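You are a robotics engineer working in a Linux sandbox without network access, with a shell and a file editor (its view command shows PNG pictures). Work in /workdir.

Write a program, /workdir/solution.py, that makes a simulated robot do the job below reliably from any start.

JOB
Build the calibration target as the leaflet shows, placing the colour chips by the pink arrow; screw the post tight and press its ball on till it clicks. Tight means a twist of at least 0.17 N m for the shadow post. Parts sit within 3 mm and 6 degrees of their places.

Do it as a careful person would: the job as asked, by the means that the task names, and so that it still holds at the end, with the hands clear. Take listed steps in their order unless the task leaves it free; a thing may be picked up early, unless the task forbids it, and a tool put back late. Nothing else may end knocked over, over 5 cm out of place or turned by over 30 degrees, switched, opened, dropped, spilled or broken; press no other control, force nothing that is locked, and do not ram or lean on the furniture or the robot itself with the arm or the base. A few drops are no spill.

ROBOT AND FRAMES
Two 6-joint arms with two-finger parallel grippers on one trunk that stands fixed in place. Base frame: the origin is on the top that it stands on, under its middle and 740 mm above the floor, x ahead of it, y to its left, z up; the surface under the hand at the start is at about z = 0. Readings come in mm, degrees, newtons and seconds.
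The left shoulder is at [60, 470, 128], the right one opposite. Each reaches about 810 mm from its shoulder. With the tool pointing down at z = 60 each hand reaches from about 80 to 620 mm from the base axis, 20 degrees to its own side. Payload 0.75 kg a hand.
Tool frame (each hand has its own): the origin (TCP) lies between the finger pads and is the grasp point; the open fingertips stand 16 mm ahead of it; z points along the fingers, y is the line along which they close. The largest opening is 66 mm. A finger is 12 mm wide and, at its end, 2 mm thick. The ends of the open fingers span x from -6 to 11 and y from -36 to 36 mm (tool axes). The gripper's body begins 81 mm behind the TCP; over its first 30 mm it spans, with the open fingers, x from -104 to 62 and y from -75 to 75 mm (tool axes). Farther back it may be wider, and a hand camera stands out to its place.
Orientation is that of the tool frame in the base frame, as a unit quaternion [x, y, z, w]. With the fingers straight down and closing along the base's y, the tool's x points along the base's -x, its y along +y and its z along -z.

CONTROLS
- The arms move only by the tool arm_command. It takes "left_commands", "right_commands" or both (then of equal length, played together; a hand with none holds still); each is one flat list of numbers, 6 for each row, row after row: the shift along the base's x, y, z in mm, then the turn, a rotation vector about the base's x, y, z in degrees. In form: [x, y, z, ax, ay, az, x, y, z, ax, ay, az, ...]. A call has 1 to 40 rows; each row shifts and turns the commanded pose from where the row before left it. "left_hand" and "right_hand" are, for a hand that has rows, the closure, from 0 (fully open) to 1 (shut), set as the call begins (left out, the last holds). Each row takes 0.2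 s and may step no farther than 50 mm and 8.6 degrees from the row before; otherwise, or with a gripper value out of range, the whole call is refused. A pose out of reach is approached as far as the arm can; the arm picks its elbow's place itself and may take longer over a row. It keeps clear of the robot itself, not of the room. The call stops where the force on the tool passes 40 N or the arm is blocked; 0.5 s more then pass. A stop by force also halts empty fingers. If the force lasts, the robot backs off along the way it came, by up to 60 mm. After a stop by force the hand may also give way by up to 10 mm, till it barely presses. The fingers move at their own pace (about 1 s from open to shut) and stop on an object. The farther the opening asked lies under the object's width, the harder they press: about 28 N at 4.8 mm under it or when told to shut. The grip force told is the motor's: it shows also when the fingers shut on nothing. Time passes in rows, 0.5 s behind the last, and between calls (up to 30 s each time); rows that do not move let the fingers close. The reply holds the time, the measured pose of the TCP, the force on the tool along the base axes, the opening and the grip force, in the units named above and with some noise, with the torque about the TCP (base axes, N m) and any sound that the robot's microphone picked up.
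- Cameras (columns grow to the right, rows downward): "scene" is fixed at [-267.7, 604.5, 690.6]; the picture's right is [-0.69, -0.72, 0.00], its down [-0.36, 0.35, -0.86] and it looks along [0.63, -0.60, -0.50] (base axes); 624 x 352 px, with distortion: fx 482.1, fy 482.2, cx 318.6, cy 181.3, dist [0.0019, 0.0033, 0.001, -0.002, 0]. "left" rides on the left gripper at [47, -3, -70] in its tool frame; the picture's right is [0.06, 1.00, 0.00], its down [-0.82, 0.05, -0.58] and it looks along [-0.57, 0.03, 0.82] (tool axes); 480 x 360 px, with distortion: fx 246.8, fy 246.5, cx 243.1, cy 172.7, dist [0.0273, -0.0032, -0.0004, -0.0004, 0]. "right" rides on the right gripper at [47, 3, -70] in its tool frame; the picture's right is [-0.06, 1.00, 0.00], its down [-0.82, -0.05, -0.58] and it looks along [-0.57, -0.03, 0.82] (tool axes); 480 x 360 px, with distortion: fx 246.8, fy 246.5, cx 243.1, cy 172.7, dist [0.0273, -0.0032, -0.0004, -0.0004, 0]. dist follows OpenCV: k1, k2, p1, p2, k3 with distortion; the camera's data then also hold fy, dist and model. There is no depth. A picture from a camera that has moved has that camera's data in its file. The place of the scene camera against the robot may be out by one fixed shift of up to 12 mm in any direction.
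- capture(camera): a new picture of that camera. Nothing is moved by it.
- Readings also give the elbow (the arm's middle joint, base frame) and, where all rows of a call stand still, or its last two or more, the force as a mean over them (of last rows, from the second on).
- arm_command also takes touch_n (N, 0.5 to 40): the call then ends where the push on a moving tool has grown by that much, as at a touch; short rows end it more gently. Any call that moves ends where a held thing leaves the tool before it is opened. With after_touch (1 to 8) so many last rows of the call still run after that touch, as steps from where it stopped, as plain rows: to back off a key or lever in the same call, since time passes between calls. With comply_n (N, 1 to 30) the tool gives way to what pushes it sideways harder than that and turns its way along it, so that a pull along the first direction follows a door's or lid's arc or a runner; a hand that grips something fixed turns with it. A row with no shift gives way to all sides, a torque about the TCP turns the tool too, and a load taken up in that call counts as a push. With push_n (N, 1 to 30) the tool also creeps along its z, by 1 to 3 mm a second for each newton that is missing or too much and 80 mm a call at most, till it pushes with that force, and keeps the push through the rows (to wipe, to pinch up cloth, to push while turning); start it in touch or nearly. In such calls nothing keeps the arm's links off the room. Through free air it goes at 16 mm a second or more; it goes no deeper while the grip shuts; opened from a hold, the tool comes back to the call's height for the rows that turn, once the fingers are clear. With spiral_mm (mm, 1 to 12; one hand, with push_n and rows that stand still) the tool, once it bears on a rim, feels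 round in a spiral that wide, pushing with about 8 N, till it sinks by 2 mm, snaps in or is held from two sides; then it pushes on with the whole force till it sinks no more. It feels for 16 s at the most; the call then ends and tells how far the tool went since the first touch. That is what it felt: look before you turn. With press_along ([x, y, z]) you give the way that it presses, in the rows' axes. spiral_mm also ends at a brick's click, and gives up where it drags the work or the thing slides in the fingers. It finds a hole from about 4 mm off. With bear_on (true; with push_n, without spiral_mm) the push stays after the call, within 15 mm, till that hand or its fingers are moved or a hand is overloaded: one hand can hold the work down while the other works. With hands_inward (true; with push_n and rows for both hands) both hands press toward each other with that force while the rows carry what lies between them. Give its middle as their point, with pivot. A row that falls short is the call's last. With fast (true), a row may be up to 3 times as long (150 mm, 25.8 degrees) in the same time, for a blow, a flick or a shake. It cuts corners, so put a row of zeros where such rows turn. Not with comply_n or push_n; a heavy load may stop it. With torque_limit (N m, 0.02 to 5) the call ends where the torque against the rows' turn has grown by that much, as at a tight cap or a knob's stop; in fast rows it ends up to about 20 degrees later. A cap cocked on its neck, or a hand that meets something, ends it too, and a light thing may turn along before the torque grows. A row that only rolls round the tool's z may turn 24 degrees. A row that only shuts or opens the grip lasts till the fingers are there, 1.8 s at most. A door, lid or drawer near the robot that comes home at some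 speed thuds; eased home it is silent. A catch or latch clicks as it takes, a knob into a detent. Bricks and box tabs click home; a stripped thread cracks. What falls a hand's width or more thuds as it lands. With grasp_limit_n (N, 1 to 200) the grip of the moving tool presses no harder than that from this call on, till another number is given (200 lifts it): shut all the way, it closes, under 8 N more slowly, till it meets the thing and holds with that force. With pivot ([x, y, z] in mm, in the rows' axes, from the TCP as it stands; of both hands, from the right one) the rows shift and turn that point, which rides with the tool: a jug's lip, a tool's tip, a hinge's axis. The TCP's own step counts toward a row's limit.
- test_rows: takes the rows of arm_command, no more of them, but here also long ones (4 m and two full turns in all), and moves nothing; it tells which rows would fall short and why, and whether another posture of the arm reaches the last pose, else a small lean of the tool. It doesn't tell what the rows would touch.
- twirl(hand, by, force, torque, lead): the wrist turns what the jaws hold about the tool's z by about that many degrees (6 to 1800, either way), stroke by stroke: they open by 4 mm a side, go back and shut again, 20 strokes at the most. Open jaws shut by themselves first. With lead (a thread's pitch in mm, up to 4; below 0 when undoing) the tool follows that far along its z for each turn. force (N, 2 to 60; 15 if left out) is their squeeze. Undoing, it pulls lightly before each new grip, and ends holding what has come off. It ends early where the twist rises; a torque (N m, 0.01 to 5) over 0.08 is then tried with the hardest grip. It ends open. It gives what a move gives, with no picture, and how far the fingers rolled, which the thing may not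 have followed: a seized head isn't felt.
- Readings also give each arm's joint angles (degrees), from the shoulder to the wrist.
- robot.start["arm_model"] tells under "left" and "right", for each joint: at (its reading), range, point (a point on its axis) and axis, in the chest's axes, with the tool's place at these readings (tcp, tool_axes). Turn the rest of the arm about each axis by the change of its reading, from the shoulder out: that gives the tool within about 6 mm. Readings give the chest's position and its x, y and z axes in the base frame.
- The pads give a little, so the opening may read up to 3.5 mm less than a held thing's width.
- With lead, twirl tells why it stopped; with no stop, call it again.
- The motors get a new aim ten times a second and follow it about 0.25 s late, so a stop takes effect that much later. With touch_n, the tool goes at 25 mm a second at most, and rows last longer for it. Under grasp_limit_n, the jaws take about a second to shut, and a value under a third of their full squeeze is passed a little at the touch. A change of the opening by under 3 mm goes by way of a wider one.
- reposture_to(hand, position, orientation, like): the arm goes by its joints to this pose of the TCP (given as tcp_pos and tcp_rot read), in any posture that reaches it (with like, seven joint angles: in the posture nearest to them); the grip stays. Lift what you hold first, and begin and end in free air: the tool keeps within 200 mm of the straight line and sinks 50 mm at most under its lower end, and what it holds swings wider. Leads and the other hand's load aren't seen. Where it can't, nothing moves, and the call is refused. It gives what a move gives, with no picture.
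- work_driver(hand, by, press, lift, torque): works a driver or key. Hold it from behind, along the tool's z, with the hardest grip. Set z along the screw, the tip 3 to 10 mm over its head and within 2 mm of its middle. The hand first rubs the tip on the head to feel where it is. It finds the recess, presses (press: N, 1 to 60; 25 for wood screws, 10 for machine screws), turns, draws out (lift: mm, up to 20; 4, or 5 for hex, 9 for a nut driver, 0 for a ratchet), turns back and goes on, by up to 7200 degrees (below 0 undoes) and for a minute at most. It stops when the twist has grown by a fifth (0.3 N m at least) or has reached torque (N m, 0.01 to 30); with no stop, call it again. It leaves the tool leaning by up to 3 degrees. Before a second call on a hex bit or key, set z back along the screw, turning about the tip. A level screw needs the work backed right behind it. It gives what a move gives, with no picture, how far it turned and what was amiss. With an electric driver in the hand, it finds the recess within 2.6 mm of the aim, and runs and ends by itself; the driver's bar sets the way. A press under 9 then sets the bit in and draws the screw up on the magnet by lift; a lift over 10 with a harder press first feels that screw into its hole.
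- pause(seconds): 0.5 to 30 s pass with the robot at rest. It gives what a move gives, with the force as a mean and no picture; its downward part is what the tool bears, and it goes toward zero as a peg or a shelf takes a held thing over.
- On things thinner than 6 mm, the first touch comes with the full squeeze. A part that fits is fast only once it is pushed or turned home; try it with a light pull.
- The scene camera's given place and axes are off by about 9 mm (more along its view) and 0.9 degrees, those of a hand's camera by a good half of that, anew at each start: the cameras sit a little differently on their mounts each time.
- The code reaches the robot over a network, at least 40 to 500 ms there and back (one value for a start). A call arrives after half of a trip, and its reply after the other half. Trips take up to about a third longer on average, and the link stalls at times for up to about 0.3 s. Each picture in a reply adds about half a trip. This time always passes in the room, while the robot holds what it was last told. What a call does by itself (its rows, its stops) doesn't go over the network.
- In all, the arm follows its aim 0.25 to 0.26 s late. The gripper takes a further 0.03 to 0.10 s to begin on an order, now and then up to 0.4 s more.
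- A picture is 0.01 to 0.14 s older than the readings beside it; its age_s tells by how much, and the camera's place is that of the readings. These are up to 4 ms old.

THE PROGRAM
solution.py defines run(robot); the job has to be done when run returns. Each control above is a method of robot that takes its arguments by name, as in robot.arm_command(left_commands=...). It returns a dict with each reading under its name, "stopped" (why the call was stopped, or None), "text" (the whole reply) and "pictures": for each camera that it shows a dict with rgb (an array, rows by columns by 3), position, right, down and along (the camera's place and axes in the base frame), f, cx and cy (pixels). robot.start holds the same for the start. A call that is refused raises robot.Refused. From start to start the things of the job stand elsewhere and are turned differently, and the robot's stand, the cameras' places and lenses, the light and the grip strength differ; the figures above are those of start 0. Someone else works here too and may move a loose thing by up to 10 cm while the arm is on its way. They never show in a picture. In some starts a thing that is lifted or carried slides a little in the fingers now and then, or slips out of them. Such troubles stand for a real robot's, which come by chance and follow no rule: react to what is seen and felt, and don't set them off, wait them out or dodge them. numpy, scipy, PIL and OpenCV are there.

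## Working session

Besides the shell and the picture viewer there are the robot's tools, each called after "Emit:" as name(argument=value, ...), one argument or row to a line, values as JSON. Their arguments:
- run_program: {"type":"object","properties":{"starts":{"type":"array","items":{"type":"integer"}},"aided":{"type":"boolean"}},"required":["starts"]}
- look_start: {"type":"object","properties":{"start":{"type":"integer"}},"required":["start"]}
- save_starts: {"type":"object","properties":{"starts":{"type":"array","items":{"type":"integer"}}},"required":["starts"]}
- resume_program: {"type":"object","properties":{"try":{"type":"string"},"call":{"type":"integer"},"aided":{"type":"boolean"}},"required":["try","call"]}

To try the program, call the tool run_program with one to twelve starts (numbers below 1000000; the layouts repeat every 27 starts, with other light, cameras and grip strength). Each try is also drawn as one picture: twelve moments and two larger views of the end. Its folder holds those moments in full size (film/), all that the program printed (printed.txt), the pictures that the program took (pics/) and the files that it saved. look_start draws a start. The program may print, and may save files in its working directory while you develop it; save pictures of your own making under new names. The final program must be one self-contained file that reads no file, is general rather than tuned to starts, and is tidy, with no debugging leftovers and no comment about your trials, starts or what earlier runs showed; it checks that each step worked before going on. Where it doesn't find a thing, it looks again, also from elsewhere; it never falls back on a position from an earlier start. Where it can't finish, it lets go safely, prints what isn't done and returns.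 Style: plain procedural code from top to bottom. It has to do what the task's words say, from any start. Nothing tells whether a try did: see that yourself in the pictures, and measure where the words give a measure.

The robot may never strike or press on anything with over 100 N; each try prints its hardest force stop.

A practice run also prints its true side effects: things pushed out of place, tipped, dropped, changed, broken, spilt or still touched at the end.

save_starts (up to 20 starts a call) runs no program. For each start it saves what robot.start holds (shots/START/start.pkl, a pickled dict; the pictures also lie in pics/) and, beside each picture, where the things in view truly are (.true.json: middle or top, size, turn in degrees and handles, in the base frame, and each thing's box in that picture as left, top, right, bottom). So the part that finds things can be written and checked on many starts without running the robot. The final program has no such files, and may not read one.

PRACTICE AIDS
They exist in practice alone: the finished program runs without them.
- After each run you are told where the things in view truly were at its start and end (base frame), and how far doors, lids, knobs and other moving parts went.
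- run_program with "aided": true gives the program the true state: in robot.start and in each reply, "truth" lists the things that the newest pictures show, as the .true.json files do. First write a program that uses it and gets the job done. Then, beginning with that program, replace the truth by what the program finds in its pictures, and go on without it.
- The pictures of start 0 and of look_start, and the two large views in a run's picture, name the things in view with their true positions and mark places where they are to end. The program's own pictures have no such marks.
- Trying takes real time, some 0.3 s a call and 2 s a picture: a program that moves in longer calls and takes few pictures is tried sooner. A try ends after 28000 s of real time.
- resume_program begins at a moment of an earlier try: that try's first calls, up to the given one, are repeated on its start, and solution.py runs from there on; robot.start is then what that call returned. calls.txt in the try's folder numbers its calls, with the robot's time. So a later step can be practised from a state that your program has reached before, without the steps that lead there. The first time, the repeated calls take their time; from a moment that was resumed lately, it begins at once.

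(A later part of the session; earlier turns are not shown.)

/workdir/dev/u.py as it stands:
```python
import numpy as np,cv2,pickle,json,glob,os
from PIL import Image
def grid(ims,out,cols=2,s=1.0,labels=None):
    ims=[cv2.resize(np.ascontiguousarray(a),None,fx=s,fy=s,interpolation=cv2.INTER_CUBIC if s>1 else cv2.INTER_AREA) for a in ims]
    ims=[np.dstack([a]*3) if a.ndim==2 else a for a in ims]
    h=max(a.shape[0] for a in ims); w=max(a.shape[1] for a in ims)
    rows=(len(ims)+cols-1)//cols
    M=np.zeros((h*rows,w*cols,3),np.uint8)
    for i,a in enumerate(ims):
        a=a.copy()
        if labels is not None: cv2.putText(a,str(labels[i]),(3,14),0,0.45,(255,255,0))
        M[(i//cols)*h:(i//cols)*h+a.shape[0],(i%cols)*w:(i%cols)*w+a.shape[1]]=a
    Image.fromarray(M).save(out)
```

View /workdir/dev/a.png

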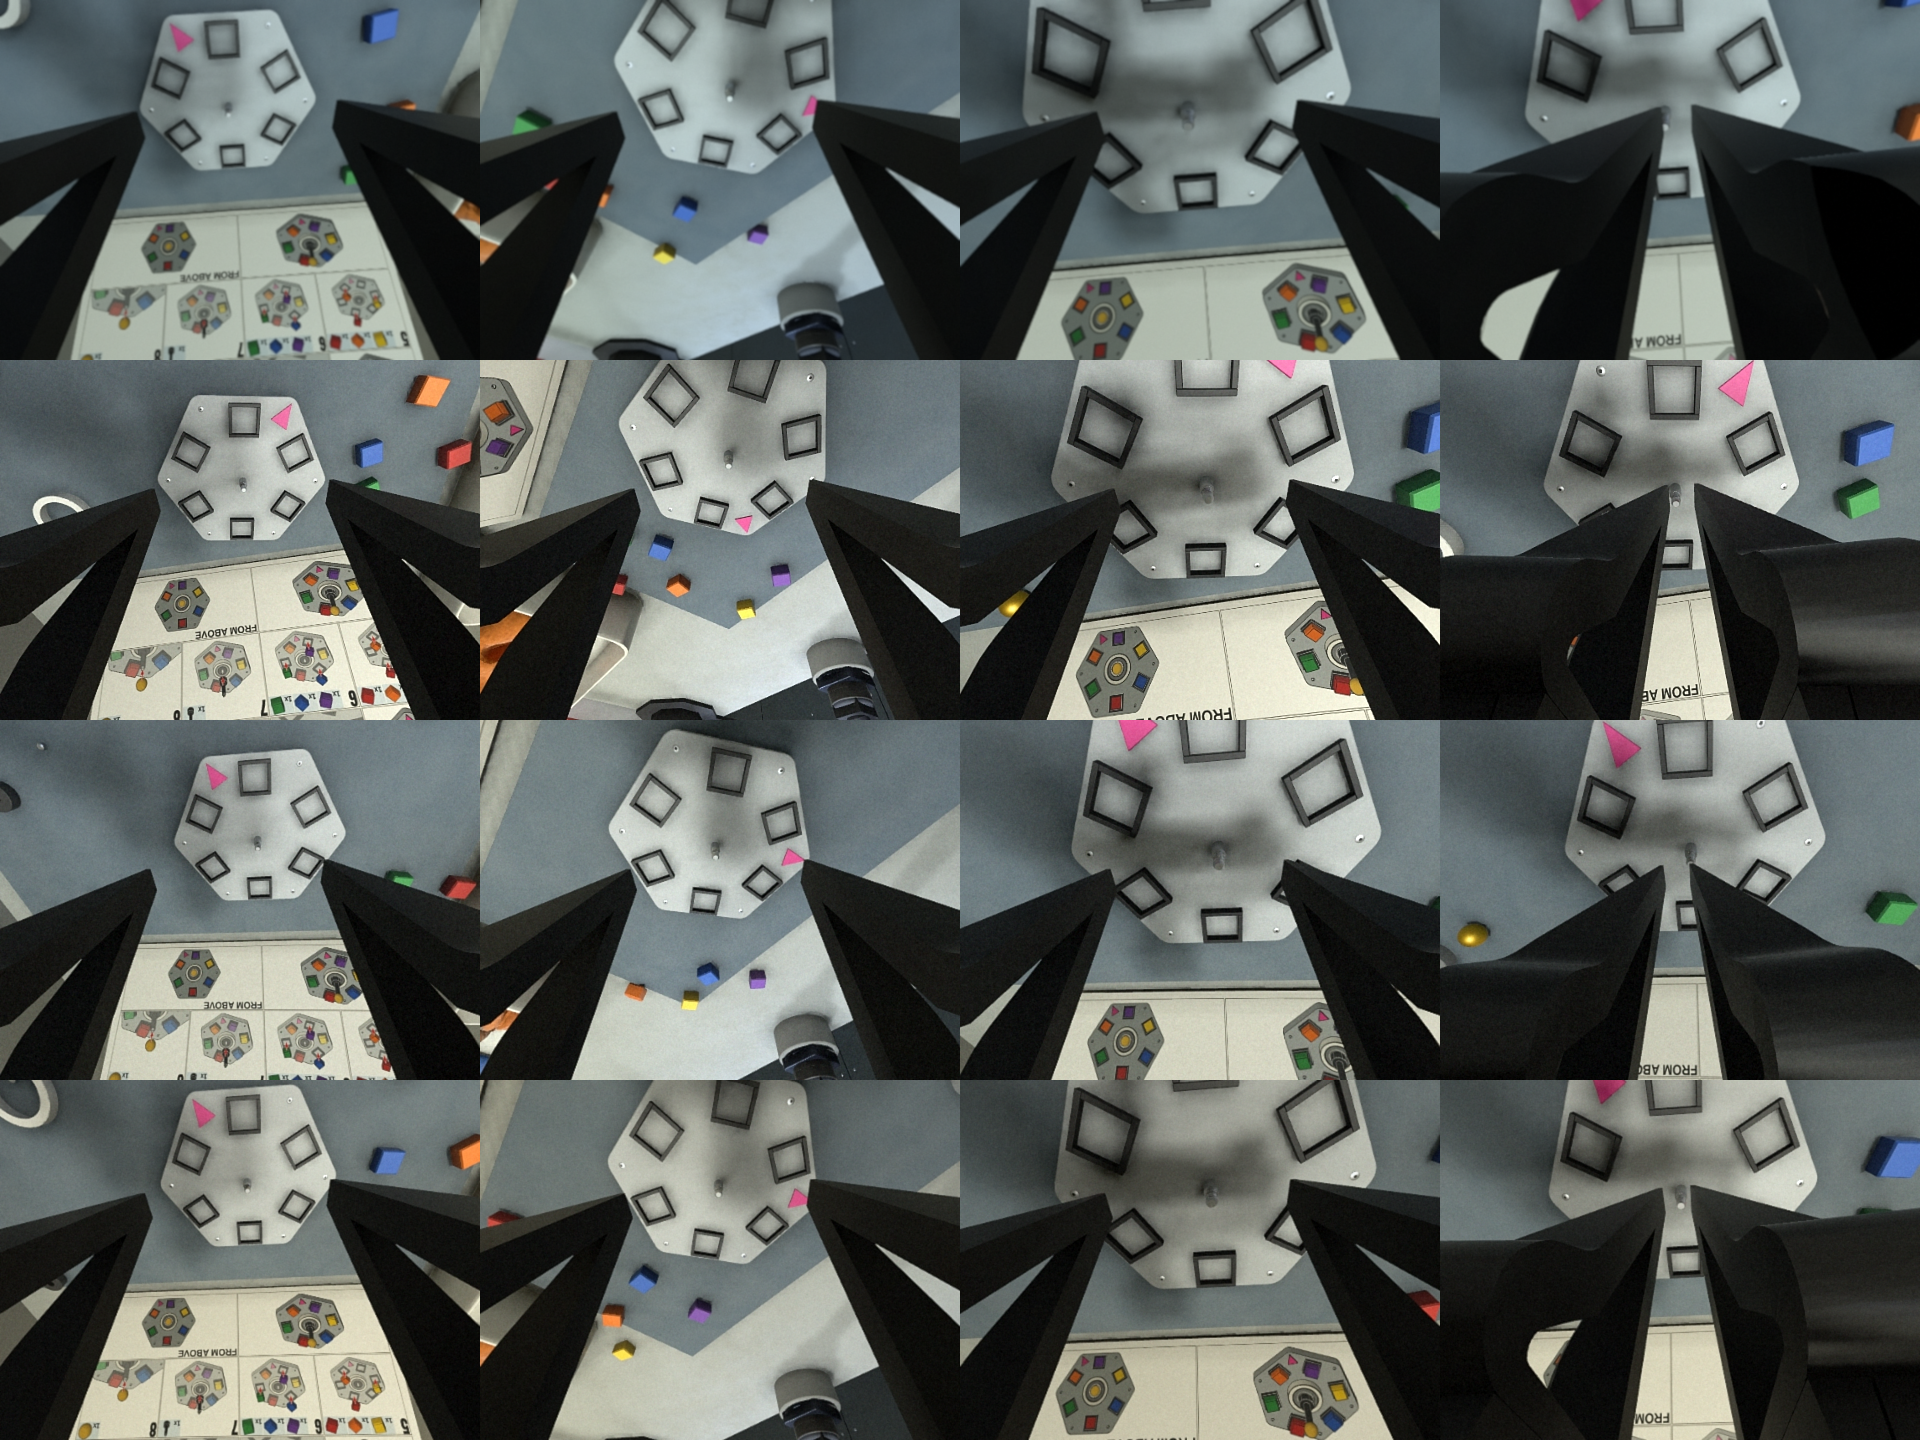

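View /workdir/dev/b.png

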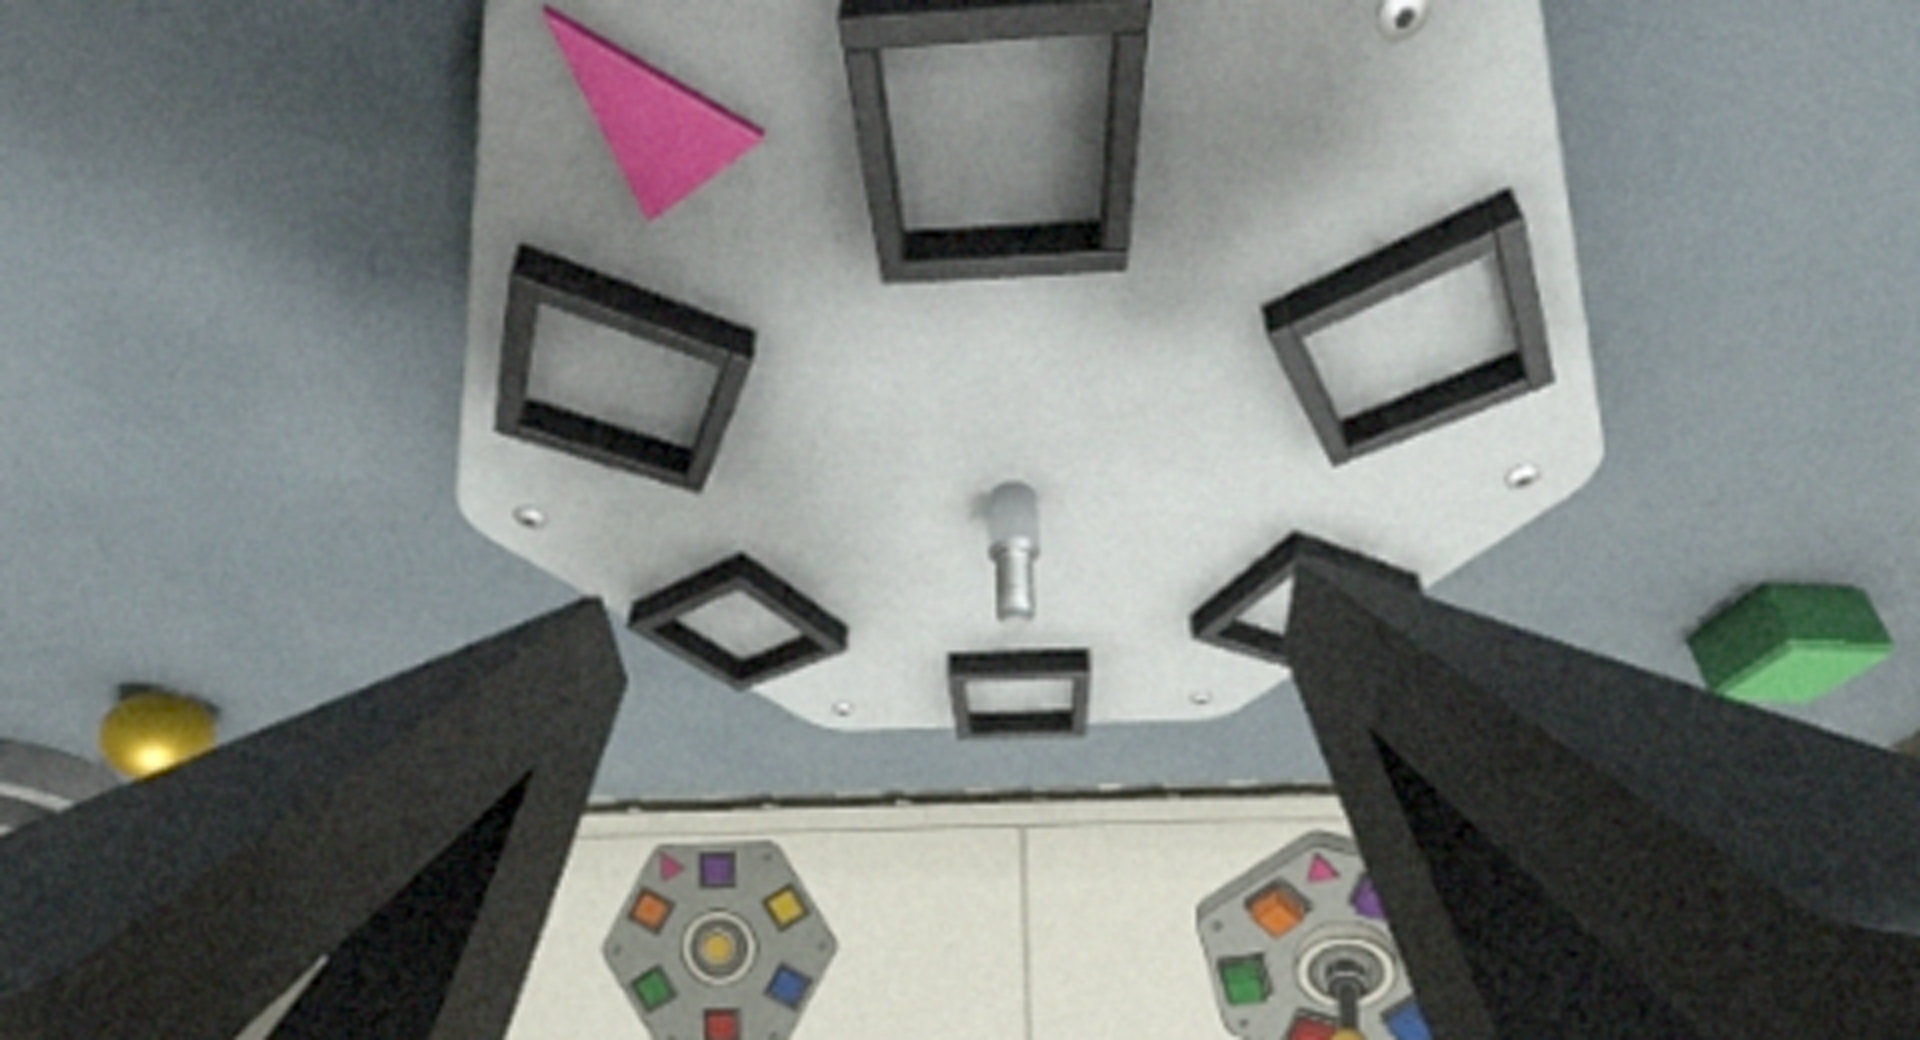

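```bash
cd /workdir; cat > dev/vis0.py <<'E'
import numpy as np, cv2
from scipy.spatial.transform import Rotation as Rot
from scipy.ndimage import map_coordinates
from scipy.optimize import least_squares
def pose(R=np.eye(3),p=(0,0,0)):
    T=np.eye(4); T[:3,:3]=R; T[:3,3]=p; return T
def twist(v): return pose(Rot.from_rotvec(v[3:],degrees=True).as_matrix(),v[:3])
def untwist(T): return np.r_[T[:3,3],Rot.from_matrix(T[:3,:3]).as_rotvec(degrees=True)]
inv=np.linalg.inv
def ap(T,P): return np.asarray(P)@T[:3,:3].T+T[:3,3]
def Rz(a): return Rot.from_euler('z',a,degrees=True).as_matrix()
def campose(pic):
    u,_,v=np.linalg.svd(np.column_stack([pic['right'],pic['down'],pic['along']]))
    return pose(u@v,pic['position'])
def project(pic,P):
    x=P[...,0]/P[...,2]; y=P[...,1]/P[...,2]; k1,k2,p1,p2,k3=pic['dist']
    r=x*x+y*y; g=1+r*(k1+r*(k2+r*k3))
    return np.stack([pic['cx']+pic['f']*(x*g+2*p1*x*y+p2*(r+2*x*x)),pic['cy']+pic['fy']*(y*g+p1*(r+2*y*y)+2*p2*x*y)],-1)
def rays(pic,uv):
    K=np.array([[pic['f'],0,pic['cx']],[0,pic['fy'],pic['cy']],[0,0,1]])
    n=cv2.undistortPoints(np.asarray(uv,float).reshape(-1,1,2),K,np.array(pic['dist'],float)).reshape(-1,2)
    return np.c_[n,np.ones(len(n))]
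def find_edges(img,uv,n,reach):
    s=np.arange(-reach-1,reach+1.01,0.5)
    t=np.c_[-n[:,1],n[:,0]]
    prof=0
    for o in (-1,0,1):
        X=uv[:,None]+s[None,:,None]*n[:,None]+o*t[:,None]
        prof=prof+map_coordinates(img,[X[...,1],X[...,0]],order=1,mode='nearest')/3
    g=prof[:,4:]-prof[:,:-4]; s=s[2:-2]
    k=np.argmax(g*np.exp(-0.5*(s/reach)**2),1); i=np.arange(len(k))
    for _ in range(2):
        k=np.clip(k,1,len(s)-2); k=k+np.argmax(np.c_[g[i,k-1],g[i,k],g[i,k+1]],1)-1
    inside=(k>0)&(k<len(s)-1); k=np.clip(k,1,len(s)-2)
    a,b,c=g[i,k-1],g[i,k],g[i,k+1]
    off=s[k]+0.25*np.clip((a-c)/np.minimum(a-2*b+c,-1e-6),-2,2)
    return off,b*inside
def plate_edges(d,eye,sides=None):
    Rr,a,b,h,ap_=d
    P=[];N=[];T=[];K=[]
    j=0; out=[]
    for k in range(6):
        Rk=Rz(30+60*k); c=Rk@[Rr,0,0]
        for m in range(4):
            n=Rz(30+60*k+90*m)[:,0]; t=np.array([-n[1],n[0],0])
            for half,sg in ((a,1),(b,-1)):
                vis=(eye-(c+n*half))@n*sg>0 if sides is None else sides[j]
                out.append(vis); j+=1
                for s in np.linspace(-1,1,7)*(11 if sg>0 else 7):
                    P.append(c+n*half+t*s+[0,0,0 if vis else h]); N.append(n*sg); T.append(t); K.append(0 if sg>0 else 1)
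        n=Rk[:,0]; t=Rk[:,1]
        for s in np.r_[np.linspace(-38,-22,5),np.linspace(22,38,5)]:
            P.append(n*ap_+t*s); N.append(-n); T.append(t); K.append(2)
    return np.array(P),np.array(T),np.array(N),np.array(K),out
def normals(pic,C,P,T,N):
    uv=project(pic,ap(C,P)); t=project(pic,ap(C,P+0.1*T))-uv; m=project(pic,ap(C,P+0.1*N))-uv
    n=np.c_[-t[:,1],t[:,0]]; n/=np.linalg.norm(n,axis=1)[:,None]; n*=np.sign((n*m).sum(1))[:,None]
    return uv,n
E
cat > dev/ba.py <<'E'
import sys; sys.path.insert(0,'dev')
from u import *; from vis0 import *
np.set_printoptions(precision=2,suppress=True,linewidth=200)
def init_plate(pic,T0):
    # dark square rings -> centres
    g=cv2.cvtColor(pic['rgb'],cv2.COLOR_RGB2GRAY).astype(np.float32)
    C=inv(campose(pic))@T0
    bl=lambda s:cv2.GaussianBlur(g,(0,0),s)
    f=(bl(1.5)-bl(6))/(bl(6)+15)
    P=[];W=[]
    for k in range(6):
        for m in range(4):
            for s in (-8,0,8):
                for r,w,z in ((13.5,-2,3),(7,1,0),(20,1,0)):
                    P.append(Rz(30+60*k)@(np.array([60,0,z])+Rz(90*m)@[r,s*r/13.5,0])); W.append(w)
    P=np.array(P);W=np.array(W); best=(-1e9,)
    for yaw in (-8,-4,0,4,8):
      for dz in (-12,0,12):
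        uv=project(pic,ap(C@twist([0,0,dz,0,0,yaw]),P))
        d=np.mgrid[-44:45:2,-44:45:2].reshape(2,-1).T
        X=uv[None]+d[:,None]
        sc=map_coordinates(f,[X[...,1],X[...,0]],order=1)@W
        i=sc.argmax()
        if sc[i]>best[0]: best=(sc[i],uv+d[i])
    r=least_squares(lambda v:(project(pic,ap(C@twist(v),P))-best[1]).ravel(),np.zeros(6))
    return C@twist(r.x)
def measure(pic,C,d,reach):
    g=cv2.GaussianBlur(cv2.cvtColor(pic['rgb'],cv2.COLOR_RGB2GRAY).astype(np.float32),(0,0),0.7)
    P,T,N,K,sides=plate_edges(d,inv(C)[:3,3])
    uv,n=normals(pic,C,P,T,N)
    off,st=find_edges(g,uv,n,reach)
    ok=(st>np.where(K==2,6,12))&(uv[:,0]>3)&(uv[:,0]<476)&(uv[:,1]>3)&(uv[:,1]<356)
    return dict(ok=ok,X=uv+off[:,None]*n,n=n,sides=sides,P=P,K=K)
def resid(pic,C,P,m): return ((project(pic,ap(C,P))-m['X'])*m['n']).sum(1)[m['ok']]
def fit(pic,C,d,reaches=(7,5,3,2)):
    for reach in reaches:
        m=measure(pic,C,d,reach)
        r=least_squares(lambda v:resid(pic,C@twist(v),m['P'],m),np.zeros(6),loss='cauchy',f_scale=reach/5)
        C=C@twist(r.x)
    return C,m,r.fun
if __name__=='__main__':
  for s in (10,4,7,3):
    L=pickle.load(open(f'runs/005_start{s}/log.pkl','rb'))
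    t={t['name']:t for t in L[0]['r']['truth']}['target plate']
    T0=pose(Rz(t['yaw']),[*t['centre'][:2],22])
    pics=[e['r']['pictures']['right'] for e in L if e['kind']=='cap']
    d=np.array([60,15,12,5,79.5]) if s==10 else d
    Cs=[fit(p,init_plate(p,T0),d)[0] for p in pics]
    for it in range(3):
        F=[fit(p,C,d,(3,2)) for p,C in zip(pics,Cs)]; Cs=[f[0] for f in F]
        # reduced normal equations for dims
        H=np.zeros((5,5)); b=np.zeros(5)
        for p,(C,m,r) in list(zip(pics,F))[:18]:
            if np.median(np.abs(r))>0.5: continue
            def f(x):
                P=plate_edges(d+np.r_[x[6:10],0],None,m['sides'])[0]
                return resid(p,C@twist(x[:6]),P,m)+x[10]*(m['K'][m['ok']]<2)
            r0=f(np.zeros(11)); Jm=np.array([(f(np.eye(11)[i]*1e-3)-r0)/1e-3 for i in range(11)]).T
            w=1/(1+(r0/0.4)**2); A=Jm.T@(Jm*w[:,None]); g=Jm.T@(r0*w)
            S=A[6:,:6]@inv(A[:6,:6]); H+=A[6:,6:]-S@A[:6,6:]; b+=g[6:]-S@g[:6]
        dx=-np.linalg.solve(H,b); d=d+np.r_[dx[:4],0]
        print(s,d,'bias',dx[4])
    print([round(float(np.median(np.abs(f[2]))),2) for f in F])
    for p,C in zip(pics,Cs): 
        Tc=T0@inv(C); Tr=campose(p)
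        if s==10: print('  dpos',Tc[:3,3]-Tr[:3,3],'drot base',Rot.from_matrix(Tc[:3,:3]@Tr[:3,:3].T).as_rotvec(degrees=True))
    pickle.dump((T0,Cs,d),open(f'dev/ba{s}.pkl','wb'))
E
time python3 dev/ba.py
```

```text
10 [60.2  14.72 11.28  5.24 79.5 ] bias -0.27991220848314474
10 [60.22 14.68 11.19  5.18 79.5 ] bias -0.23743104521897718
10 [60.21 14.69 11.17  5.18 79.5 ] bias -0.2503957804721913
[0.25, 0.18, 0.3, 0.27, 0.25, 0.2, 0.21, 0.2, 0.22, 0.32, 0.29, 0.29, 0.26, 0.31, 0.24, 0.35, 0.31, 0.27, 0.28, 0.31, 0.32, 0.29, 0.29, 0.27, 0.3, 0.32, 0.3, 0.29]
  dpos [-3.17  2.9  -6.21] drot base [-1.77 -0.35 -0.96]
  dpos [-4.32  4.22 -4.69] drot base [-2.36  0.02 -0.83]
  dpos [-1.7   2.18 -7.75] drot base [-0.89 -0.8  -0.76]
  dpos [-4.59  2.94 -6.26] drot base [-1.71  0.72 -0.06]
  dpos [-3.08  2.26 -5.75] drot base [-1.38 -1.06 -1.26]
  dpos [-4.25 -2.66 -4.96] drot base [-1.96 -0.08 -0.65]
  dpos [-1.36 -5.93 -4.21] drot base [-2.28 -0.2  -0.68]
  dpos [ 3.6  -6.94 -4.7 ] drot base [-2.3  -0.37 -0.72]
  dpos [-1.1  -5.34 -1.58] drot base [-2.17 -0.8  -0.83]
  dpos [-4.12 -2.54 -6.78] drot base [-1.66  0.14 -0.24]
  dpos [-3.98  3.38 -6.43] drot base [-1.8  -0.2  -0.47]
  dpos [ 0.32  6.08 -7.39] drot base [-1.49 -0.39 -0.58]
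  dpos [ 5.04  5.18 -7.13] drot base [-1.49 -0.82 -0.79]
  dpos [ 5.42  4.65 -6.98] drot base [-1.36 -1.41 -0.99]
  dpos [-1.17  7.04 -7.06] drot base [-1.91  0.14 -0.3 ]
  dpos [-3.73  3.09 -6.67] drot base [-1.69 -0.11 -0.33]
  dpos [-1.03  3.4  -8.29] drot base [-0.63 -0.8  -0.35]
  dpos [-3.72  2.98 -6.6 ] drot base [-1.71 -0.15 -0.44]
  dpos [-3.71  3.1  -6.62] drot base [-1.72 -0.14 -0.48]
  dpos [-3.64  3.23 -6.41] drot base [-1.74 -0.11 -0.46]
  dpos [-3.96  3.49 -6.43] drot base [-1.79 -0.17 -0.47]
  dpos [-3.41  3.61 -6.33] drot base [-1.83  0.01 -0.48]
  dpos [-3.6   2.95 -6.5 ] drot base [-1.67 -0.06 -0.46]
  dpos [-3.81  2.67 -6.45] drot base [-1.66 -0.17 -0.42]
  dpos [-3.92  3.04 -6.32] drot base [-1.74 -0.25 -0.48]
  dpos [-3.92  3.09 -6.45] drot base [-1.74 -0.19 -0.5 ]
  dpos [-3.77  3.48 -6.59] drot base [-1.75 -0.24 -0.47]
  dpos [-3.82  3.11 -6.52] drot base [-1.72 -0.15 -0.5 ]
4 [60.23 14.67 11.18  5.17 79.5 ] bias -0.18821061782225854
4 [60.24 14.67 11.19  5.15 79.5 ] bias -0.18169521570453961
4 [60.24 14.66 11.19  5.15 79.5 ] bias -0.17868501930076702
[0.18, 0.13, 0.23, 0.17, 0.2, 0.18, 0.16, 0.17, 0.17, 0.23, 0.26, 0.23, 0.19, 0.26, 0.17, 0.3, 0.19, 0.25, 0.22, 0.23, 0.22, 0.24, 0.24, 0.25, 0.24, 0.26, 0.23, 0.25]
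7 [60.25 14.66 11.19  5.04 79.5 ] bias -0.21290237762267591
7 [60.26 14.66 11.2   5.01 79.5 ] bias -0.20997625607116116
7 [60.26 14.66 11.2   5.   79.5 ] bias -0.20899030968656496
[0.22, 0.18, 0.27, 0.23, 0.27, 0.19, 0.18, 0.18, 0.21, 0.27, 0.31, 0.29, 0.26, 0.28, 0.21, 0.28, 0.24, 0.3, 0.29, 0.27, 0.28, 0.28, 0.29, 0.3, 0.3, 0.3, 0.29, 0.29]
3 [60.22 14.71 11.12  4.65 79.5 ] bias -0.31589967202250047
3 [60.2  14.73 11.08  4.61 79.5 ] bias -0.3362382856100793
3 [60.18 14.74 11.07  4.62 79.5 ] bias -0.34813190666202654
[0.32, 0.29, 0.43, 0.35, 0.37, 0.36, 0.33, 0.33, 0.36, 0.47, 0.38, 0.44, 0.39, 0.41, 0.37, 0.42, 0.36, 0.42, 0.37, 0.36, 0.39, 0.32, 0.3, 0.41, 0.4, 0.44, 0.46, 0.44]
real	0m32.515s
user	0m32.491s
sys	0m0.396s
```

```bash
cd /workdir; cat > dev/kcal.py <<'E'
import sys; sys.path.insert(0,'dev')
from u import *; from vis0 import *; from kin import *
np.set_printoptions(precision=2,suppress=True,linewidth=200)
def grav(A,q):
    p,R,Jm,P,Ax=A.fk(q)
    # point masses
    pts=[((P[1]+P[2])/2,0.5,1),((P[2]+P[4])/2,0.55,2),(P[5],0.3,4),(p-R[:,2]*85,0.5,5)]
    t=np.zeros(6)
    for c,m,last in pts:
        for j in range(last+1): t[j]+=np.cross((c-P[j])/1000,[0,0,-9.8*m])@Ax[j]
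    return t
for s in (10,4,7,3):
    L=pickle.load(open(f'runs/005_start{s}/log.pkl','rb'))
    T0,Cs,d=pickle.load(open(f'dev/ba{s}.pkl','rb'))
    A=Arm(L[0]['r']['arm_model']['right'])
    D=[]
    for i,e in enumerate(L):
        if e['kind']=='cap':
            r=L[i-1]['r']; q=np.radians(np.array(r['right_joint angles'])[J]); pic=e['r']['pictures']['right']
            Tt=pose(Rot.from_quat(r['right_tcp_rot']).as_matrix(),r['right_tcp_pos'])
            D.append((q,campose(pic),inv(Tt)@campose(pic),grav(A,q),A.ik(L[i-1]['p'],L[i-1]['R'],q)-q))
    X0=D[0][2]
    idx=list(range(18))+[24,25,26,27]
    print('start',s,'X0',untwist(X0))
    def pred(x,k):
        q,Tc,_,g,dq=D[k]
        p,R,_,_,_=A.fk(q); p2,R2,_,_,_=A.fk(q+np.radians(x[:6]+x[6:12]*g+x[12:18]*np.clip((np.degrees(dq)-mid)/0.15,-1,1)))
        return pose(R2,p2)@inv(pose(R,p))@Tc@inv(X0)@twist(x[18:24])@X0
    mid=np.median([np.degrees(d[4]) for d in D],0)
    def res(x):
        Tp=T0@twist([x[24],x[25],x[26],0,0,x[27]]); out=[]
        for k in idx:
            C=Cs[k].copy(); C[:3,3]*=60/60.24
            e=untwist(inv(Tp)@pred(x,k)@C); out.append(e*[1,1,1,2,2,2])
        return np.array(out)
    for name,sig in (('mount',[1e-3]*18),('off',[5]*6+[1e-3]*12),('off+grav',[5]*6+[1]*6+[1e-3]*6),('off+grav+bl',[5]*6+[1]*12)):
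        sg=np.array(sig+[5]*3+[1]*3+[.4,.4,3,.4])
        r=least_squares(lambda x:np.r_[res(x).ravel()/0.3,x/sg],np.zeros(28)); x=r.x
        print(name,'rms',res(x).std(0)/[1,1,1,2,2,2],'\n   off',x[:6],'g',x[6:12],'bl',x[12:18],'\n   mount',x[18:24],'plate',x[24:])
E
time python3 dev/kcal.py
```

```text
start 10 X0 [ 47.26   2.86 -70.58 -26.85 -28.3   90.26]
mount rms [1.28 1.47 1.89 0.72 0.64 0.33] 
   off [-0.  0.  0. -0.  0. -0.] g [ 0.  0.  0. -0.  0. -0.] bl [ 0. -0.  0.  0. -0.  0.] 
   mount [6.16 6.63 6.24 1.09 0.04 2.86] plate [-5.66 -3.16  0.37 -2.22]
off rms [0.16 0.18 0.32 0.07 0.09 0.03] 
   off [ 0.4   0.19 -0.37 -1.78  1.14  1.53] g [-0. -0.  0.  0.  0. -0.] bl [-0. -0.  0.  0. -0.  0.] 
   mount [ 5.8   2.85  2.81 -0.17  0.37  0.1 ] plate [ 1.44 -1.58  4.68 -0.23]
off+grav rms [0.19 0.19 0.17 0.1  0.11 0.04] 
   off [ 0.38  1.03 -0.93 -1.74  1.01  1.53] g [ 0.   -0.1   0.12 -0.1  -0.   -0.  ] bl [-0. -0.  0.  0.  0.  0.] 
   mount [ 5.87  2.83  3.69 -0.17  0.31  0.08] plate [ 0.55 -0.63  2.28 -0.23]
off+grav+bl rms [0.16 0.19 0.16 0.1  0.12 0.04] 
   off [ 0.37  1.04 -0.93 -1.73  1.02  1.49] g [-0.   -0.1   0.12  0.05  0.02 -0.  ] bl [0.   0.01 0.02 0.04 0.03 0.01] 
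   mount [ 5.8   2.89  3.99 -0.19  0.28  0.08] plate [ 0.51 -0.58  1.87 -0.21]
start 4 X0 [ 47.51   2.95 -70.37 -26.83 -28.52  90.16]
mount rms [2.35 1.05 2.73 0.99 1.32 0.41] 
   off [ 0. -0. -0.  0. -0.  0.] g [ 0.   -0.   -0.01  0.   -0.    0.  ] bl [ 0.  0. -0.  0.  0. -0.] 
   mount [ 0.35 -4.62 -8.55 -2.17 -0.17  2.74] plate [ 0.65 10.79 11.72  1.88]
off rms [0.4  0.43 0.37 0.07 0.06 0.04] 
   off [-0.17 -0.56  0.56  2.2  -2.37  3.15] g [ 0.  0. -0.  0. -0. -0.] bl [ 0.  0. -0.  0.  0.  0.] 
   mount [-0.19  0.55 -1.21 -0.09 -0.05  0.89] plate [-4.75 -1.67  5.03 -0.03]
off+grav rms [0.31 0.32 0.17 0.16 0.13 0.03] 
   off [-0.13 -2.27  1.32  2.14 -2.38  3.45] g [-0.    0.19 -0.02  0.98 -0.56 -0.  ] bl [ 0.  0. -0.  0. -0.  0.] 
   mount [-0.21  0.52 -1.11 -0.1   0.03  0.56] plate [-1.66 -0.58  6.85  0.04]
off+grav+bl rms [0.25 0.3  0.16 0.17 0.13 0.03] 
   off [-0.14 -2.27  1.42  2.14 -2.4   3.65] g [-0.    0.19 -0.03  1.1  -0.47 -0.  ] bl [0.02 0.01 0.01 0.07 0.01 0.04] 
   mount [-0.31  0.64 -0.71 -0.11 -0.01  0.42] plate [-1.54 -0.54  6.23 -0.03]
start 7 X0 [ 47.12   2.83 -70.54 -26.85 -28.58  90.2 ]
mount rms [1.19 0.6  0.95 0.46 0.57 0.23] 
   off [-0. -0. -0. -0. -0.  0.] g [-0. -0. -0.  0. -0. -0.] bl [-0.  0. -0.  0.  0. -0.] 
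   mount [-5.67  2.66 -4.16 -0.11 -1.12  1.23] plate [ 2.03 -2.83  9.36 -1.38]
off rms [0.13 0.12 0.11 0.06 0.09 0.04] 
   off [ 0.73 -0.09  0.31 -1.1  -1.1   0.57] g [ 0.  0. -0.  0. -0. -0.] bl [ 0.  0. -0. -0.  0.  0.] 
   mount [-7.57  1.77  0.13 -0.21 -0.22 -0.03] plate [-0.38  0.47  4.26  0.31]
off+grav rms [0.14 0.11 0.11 0.06 0.08 0.03] 
   off [ 0.75 -0.26  0.6  -1.12 -1.08  0.57] g [ 0.    0.02 -0.08  0.21  0.   -0.  ] bl [ 0.  0. -0. -0.  0. -0.] 
   mount [-7.57  1.76  0.38 -0.22 -0.21 -0.02] plate [-0.12  0.19  4.3   0.32]
off+grav+bl rms [0.14 0.11 0.11 0.06 0.08 0.03] 
   off [ 0.75 -0.26  0.6  -1.12 -1.07  0.57] g [ 0.    0.02 -0.08  0.22  0.01 -0.  ] bl [ 0.    0.    0.   -0.   -0.   -0.01] 
   mount [-7.56  1.75  0.42 -0.22 -0.2  -0.02] plate [-0.12  0.19  4.27  0.31]
start 3 X0 [ 47.13   2.82 -70.47 -27.01 -28.64  90.15]
mount rms [1.38 2.24 2.91 1.35 1.04 0.33] 
   off [ 0. -0. -0.  0. -0. -0.] g [-0.   -0.01 -0.01  0.   -0.    0.  ] bl [-0.  0. -0.  0.  0.  0.] 
   mount [-7.63 -1.45 -6.6  -2.35 -1.42 -1.25] plate [13.66  0.6  17.97  0.56]
off rms [0.32 0.4  0.48 0.14 0.14 0.06] 
   off [ 0.78 -0.35  0.75  0.93 -3.53 -0.77] g [ 0.  0. -0.  0. -0. -0.] bl [-0.  0. -0.  0. -0.  0.] 
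   mount [-9.98  1.86  6.02 -0.49 -0.41 -0.1 ] plate [-3.32  3.67  3.48  0.76]
off+grav rms [0.34 0.32 0.21 0.17 0.18 0.05] 
   off [ 0.85 -2.11  2.07  0.83 -3.34 -0.71] g [ 0.    0.21 -0.26  0.82 -0.31 -0.  ] bl [-0.  0.  0.  0. -0.  0.] 
   mount [-10.02   1.83   5.18  -0.52  -0.31  -0.13] plate [-1.06  1.29  7.06  0.84]
off+grav+bl rms [0.27 0.25 0.19 0.18 0.2  0.06] 
   off [ 0.87 -2.11  2.28  0.81 -3.37 -0.68] g [-0.    0.2  -0.31  0.95 -0.24 -0.  ] bl [ 0.    0.02  0.01  0.06 -0.02  0.03] 
   mount [-10.15   1.85   5.49  -0.53  -0.35  -0.13] plate [-0.93  1.15  6.54  0.81]
real	0m22.180s
user	0m22.256s
sys	0m0.096s
```

```bash
cd /workdir; python3 - <<'E'
import sys; sys.path.insert(0,'dev')
from u import *
ims=[]
for s in (4,10):
    L=pickle.load(open(f'runs/005_start{s}/log.pkl','rb'))
    im=[(e['r']['pictures']['right']['rgb'],L[i-1]['r']['right_finger_gap']) for i,e in enumerate(L) if e['kind']=='cap']
    print([g for _,g in im][16:25])
    ims+=[(255*np.clip(im[i][0]/160.,0,1)**0.55).astype(np.uint8)[90:290,110:370] for i in (18,20,22)]
grid(ims,'dev/a.png',3,2.5)
E
```

```text
[66.0, 56.1, 43.1, 30.1, 22.0, 9.9, 0.0, 66.0, 66.0]
[65.9, 55.9, 42.9, 30.0, 21.9, 10.0, 0.0, 65.6, 65.6]
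```

View /workdir/dev/a.png

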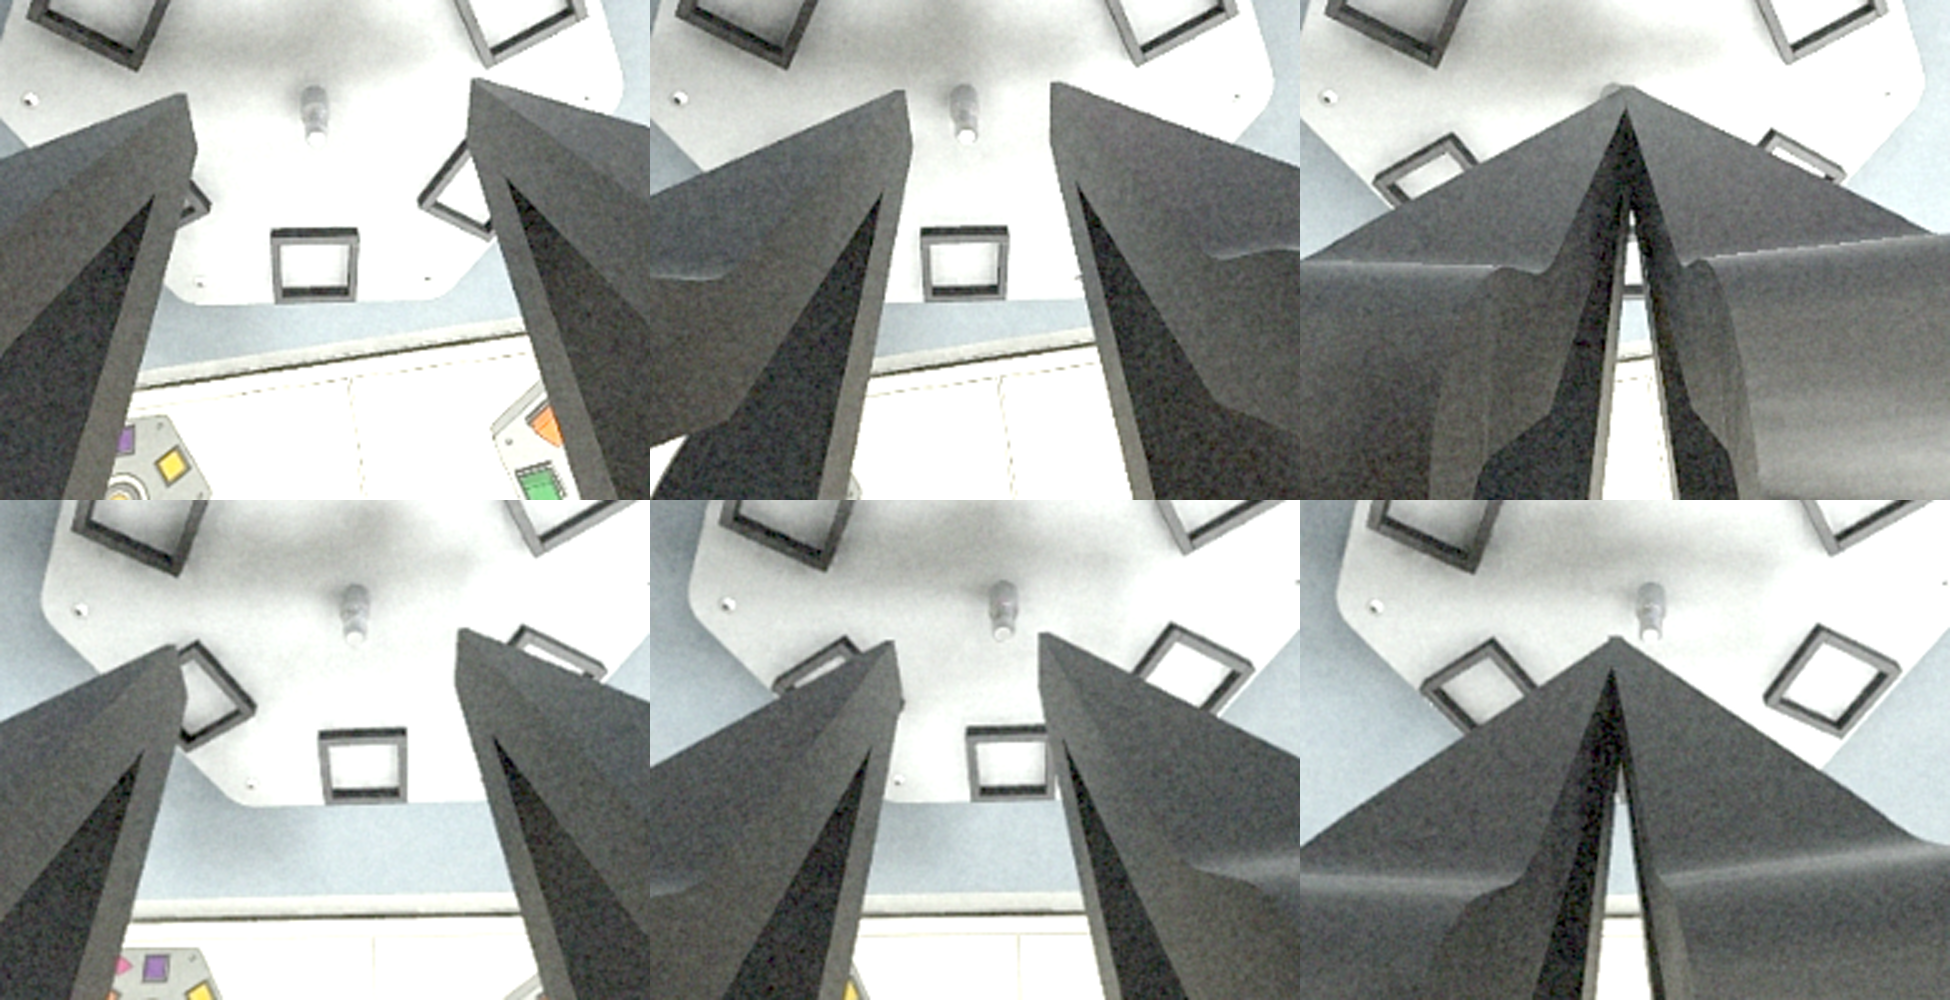

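```bash
cd /workdir; cat > dev/fing.py <<'E'
import sys; sys.path.insert(0,'dev')
from u import *; from vis0 import *; from kin import *
from kcal2 import calib
np.set_printoptions(precision=2,suppress=True,linewidth=200)
def finger_edges(g,gap):
    A0=np.r_[g[0:2],16];A1=np.r_[g[2:4],-20];B0=np.r_[g[4:7]];B1=np.r_[g[7:10]];C0=np.r_[g[10:12],16];C1=np.r_[g[12:14],-40]
    P=[];T=[];N=[]
    for sg in (1,-1):
        M=np.array([1,sg,1]);o=np.array([0,sg*gap/2,0])
        for a,b,ts,n in ((A0,A1,np.linspace(.12,.85,14),(1,1,0)),(B0,B1,np.linspace(.25,.75,5),(0,-1,0)),(C0,C1,np.linspace(.12,.9,14),(0,-1,0))):
            for t in ts:
                P.append((a+(b-a)*t)*M+o);T.append((b-a)/np.linalg.norm(b-a)*M);N.append(np.array(n)*M)
    return np.array(P),np.array(T),np.array(N)
g=np.array([6,2,16,20,6,0,16,-6,0,16,-6,0,-6,2.])
S={}
for s in (10,4,7,3):
    L=pickle.load(open(f'runs/005_start{s}/log.pkl','rb'))
    X,X0=calib(s)
    im=[(e['r']['pictures']['right'],L[i-1]['r']['right_finger_gap']) for i,e in enumerate(L) if e['kind']=='cap']
    gs=[cv2.GaussianBlur(cv2.cvtColor(p['rgb'],cv2.COLOR_RGB2GRAY).astype(np.float32),(0,0),.7) for p,_ in im]
    V=[(np.median(gs[:17],0),im[23][1])]+[(gs[i],im[i][1]) for i in (17,18,19,20,21)]
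    S[s]=dict(X=X,V=V,pic=im[0][0],X0=X0)
mx=np.zeros(24)
for reach in (25,15,8,5,3,2,2):
    M=[]
    for j,(s,d) in enumerate(S.items()):
        C=inv(twist(mx[6*j:6*j+6])@d['X'])
        for img,gap in d['V']:
            if reach>10 and gap<40: continue
            P,T,N=finger_edges(g,gap); uv,n=normals(d['pic'],C,P,T,N); off,st=find_edges(img,uv,n,reach)
            ok=(st>8)&(uv[:,0]>3)&(uv[:,0]<476)&(uv[:,1]<356)
            M.append((j,d,gap,uv+off[:,None]*n,n,ok))
    def res(x):
        out=[]
        for j,d,gap,Xp,n,ok in M:
            C=inv(twist(x[14+6*j:20+6*j])@d['X'])
            out.append((((project(d['pic'],ap(C,finger_edges(x[:14],gap)[0]))-Xp)*n).sum(1)+x[38+j])[ok])
        return np.concatenate(out)
    g0=np.array([6,2,16,20,6,0,16,-6,0,16,-6,0,-6,2.])
    sm=np.tile([.3,.3,1.,.15,.15,.5],4)
    x0=np.r_[g,mx,np.zeros(4)]
    w=np.ones(len(res(x0)))
    for _ in range(3):
        r=least_squares(lambda x:np.r_[res(x)*w/0.5,x[14:38]/sm,(x[:14]-g0)/np.array([5,5,50,50,3,3,.5,3,3,.5,5,5,20,20]),(x[38:]+0.2)/0.2],x0,max_nfev=8); x0=r.x
        w=1/np.sqrt(1+(res(x0)/(reach/5))**2)
    g=r.x[:14];mx=r.x[14:38]
    print(reach,np.median(np.abs(res(r.x))),g,r.x[38:])
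print(mx.reshape(4,6))
for j,(s,d) in enumerate(S.items()): print(s,untwist(twist(mx[6*j:6*j+6])@d['X']), untwist(d['X0']))
ims=[]
for j,d,gap,Xp,n,ok in M[::4]:
    img=[v[0] for v in d['V'] if v[1]==gap][0]
    a=cv2.resize(np.dstack([255*(img/255)**.6]*3).astype(np.uint8),None,fx=1.3,fy=1.3)
    for p in project(d['pic'],ap(inv(twist(mx[6*j:6*j+6])@d['X']),finger_edges(g,gap)[0])): cv2.circle(a,tuple(((p+.5)*1.3-.5).round().astype(int)),1,(255,0,0),-1)
    ims.append(a)
grid(ims,'dev/a.png',3)
E
cat > dev/kcal2.py <<'E'
import sys; sys.path.insert(0,'dev')
from u import *; from vis0 import *; from kin import *
def grav(A,q):
    p,R,Jm,P,Ax=A.fk(q)
    pts=[((P[1]+P[2])/2,0.5,1),((P[2]+P[4])/2,0.55,2),(P[5],0.3,4),(p-R[:,2]*85,0.5,5)]
    t=np.zeros(6)
    for c,m,last in pts:
        for j in range(last+1): t[j]+=np.cross((c-P[j])/1000,[0,0,-9.8*m])@Ax[j]
    return t
def calib(s,verbose=True):
    L=pickle.load(open(f'runs/005_start{s}/log.pkl','rb'))
    T0,Cs,d=pickle.load(open(f'dev/ba{s}.pkl','rb')); T0[2,3]=26
    A=Arm(L[0]['r']['arm_model']['right'])
    D=[];Xs=[]
    for i,e in enumerate(L):
        if e['kind']=='cap':
            r=L[i-1]['r']; q=np.radians(np.array(r['right_joint angles'])[J]); pic=e['r']['pictures']['right']
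            Tt=pose(Rot.from_quat(r['right_tcp_rot']).as_matrix(),r['right_tcp_pos'])
            D.append((q,campose(pic),grav(A,q))); Xs.append(untwist(inv(Tt)@campose(pic)))
    X0=twist(np.mean(Xs,0))
    idx=list(range(18))+[24,25,26,27]
    def pred(x,k):
        q,Tc,g=D[k]
        p,R,_,_,_=A.fk(q); p2,R2,_,_,_=A.fk(q+np.radians(x[:6]+x[6:12]*g))
        return pose(R2,p2)@inv(pose(R,p))@Tc@inv(X0)@twist(x[12:18])@X0
    def res(x):
        Tp=T0@twist([x[18],x[19],x[20],0,0,x[21]]); out=[]
        for k in idx:
            C=Cs[k].copy(); C[:3,3]*=60/60.24*(1+x[22]/100)
            e=untwist(inv(twist(x[23:29])@Tp)@pred(x,k)@C); out.append(e*[1,1,1,2,2,2])
        return np.array(out)
    sg=np.array([3]*6+[.1]*6+[5]*3+[1]*3+[.4,.4,.5,.4]+[.5]+[3,3,3,.3,.3,.3])
    r=least_squares(lambda x:np.r_[res(x).ravel()/0.2,x/sg],np.zeros(29)); x=r.x
    if verbose: print(s,'rms',res(x).std(0)/[1,1,1,2,2,2],'\n   off',x[:6],'g',x[6:12],'\n   mount',x[12:18],'plate',x[18:23],'base',x[23:],'Xstd',np.std(Xs,0))
    return twist(x[12:18])@X0,X0
E
time python3 dev/fing.py
```

```text
10 rms [0.14 0.11 0.15 0.05 0.07 0.03] 
   off [ 0.45 -0.43  0.06 -1.88  1.19  1.67] g [ 0.   -0.   -0.06  0.02 -0.06 -0.  ] 
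   mount [ 6.1   2.8   2.35 -0.15  0.29 -0.06] plate [ 0.02 -0.02  0.06 -0.01  0.14] base [-1.41 -1.33  1.98  0.13 -0.41 -0.13] Xstd [0.14 0.15 0.17 0.08 0.08 0.05]
4 rms [0.14 0.15 0.13 0.06 0.05 0.03] 
   off [ 0.06  0.05 -0.1   2.07 -2.21  3.1 ] g [ 0.   -0.03 -0.04  0.02 -0.04 -0.  ] 
   mount [-0.11  0.59 -1.21 -0.04 -0.05  0.74] plate [-0.1  -0.03 -0.01  0.02  0.17] base [ 4.51  3.66 -0.35 -0.09 -0.21  0.41] Xstd [0.2  0.19 0.16 0.06 0.05 0.04]
7 rms [0.11 0.07 0.09 0.06 0.09 0.03] 
   off [ 0.61 -0.16  0.3  -1.06 -1.07  0.56] g [-0.   -0.01 -0.02 -0.01 -0.02 -0.  ] 
   mount [-7.66  1.73  0.25 -0.24 -0.2  -0.02] plate [ 0.    0.02  0.05  0.1  -0.06] base [ 1.1  -0.12  1.67  0.18 -0.04  0.08] Xstd [0.17 0.17 0.17 0.05 0.04 0.05]
3 rms [0.19 0.16 0.19 0.12 0.14 0.05] 
   off [ 0.59 -0.04  0.35  0.97 -3.29 -0.97] g [ 0.   -0.   -0.11 -0.05 -0.03 -0.  ] 
   mount [-10.07   1.77   5.61  -0.53  -0.35  -0.02] plate [-0.04  0.09  0.06  0.25  0.13] base [5.19 2.08 2.   0.21 0.01 0.44] Xstd [0.22 0.15 0.16 0.06 0.05 0.05]
25 0.22457059409065405 [  8.89   1.78  15.81  18.1    5.5   -0.38  15.83  -9.36  -0.72  15.33  -0.78  -0.95 -17.81   5.04] [-0.52  0.1  -0.   -0.33]
15 0.14887583486329348 [  8.8    2.32  16.27  17.1    2.85  -1.98  16.18   2.84   1.83  13.74  -0.83  -0.55 -21.45   5.5 ] [-0.64  0.09 -0.   -0.31]
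8 0.11951890504855794 [  8.33   1.25  15.52  17.08   4.03   6.01  16.25  -6.66   2.27  16.11  -0.86  -0.3  -21.03   5.36] [-0.23 -0.12 -0.21 -0.37]
5 0.11207989575862026 [  8.36   1.45  15.63  17.1    6.12  -0.17  16.    -7.58   4.65  15.96  -0.91  -0.29 -21.23   5.46] [-0.19 -0.21 -0.2  -0.3 ]
3 0.11410787430670527 [  8.44   1.68  15.73  17.25   5.53  -1.88  15.6   -4.19   5.1   15.9   -1.08  -0.24 -21.38   5.5 ] [-0.2  -0.2  -0.19 -0.3 ]
2 0.11586398631488623 [  8.43   1.68  15.74  17.16   4.83  -1.02  15.61  -3.29   3.89  15.93  -1.08  -0.23 -21.36   5.48] [-0.18 -0.21 -0.19 -0.29]
2 0.11770054862522111 [  8.46   1.74  15.77  17.24   4.43  -1.46  15.49  -3.34   4.65  15.88  -1.13  -0.22 -21.43   5.5 ] [-0.18 -0.22 -0.17 -0.3 ]
[[-0.25 -0.27  1.01  0.13 -0.02  0.07]
 [ 0.   -0.12  0.23  0.11  0.06 -0.99]
 [ 0.06 -0.1   0.2   0.11 -0.01  0.83]
 [ 0.15 -0.24  1.12  0.11 -0.05 -0.21]]
10 [ 52.74   5.29 -67.32 -26.69 -28.16  90.25] [ 47.23   2.78 -70.45 -26.89 -28.39  90.19]
4 [ 47.12   3.25 -71.56 -26.89 -28.49  89.91] [ 47.21   2.89 -70.58 -26.9  -28.52  90.18]
7 [ 39.8    4.8  -69.83 -26.98 -28.86  91.02] [ 47.21   2.77 -70.45 -26.86 -28.55  90.23]
3 [ 37.75   3.52 -63.62 -27.61 -28.46  90.04] [ 47.19   2.67 -70.66 -26.93 -28.55  90.2 ]
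real	0m55.029s
user	1m2.940s
sys	0m0.223s
```

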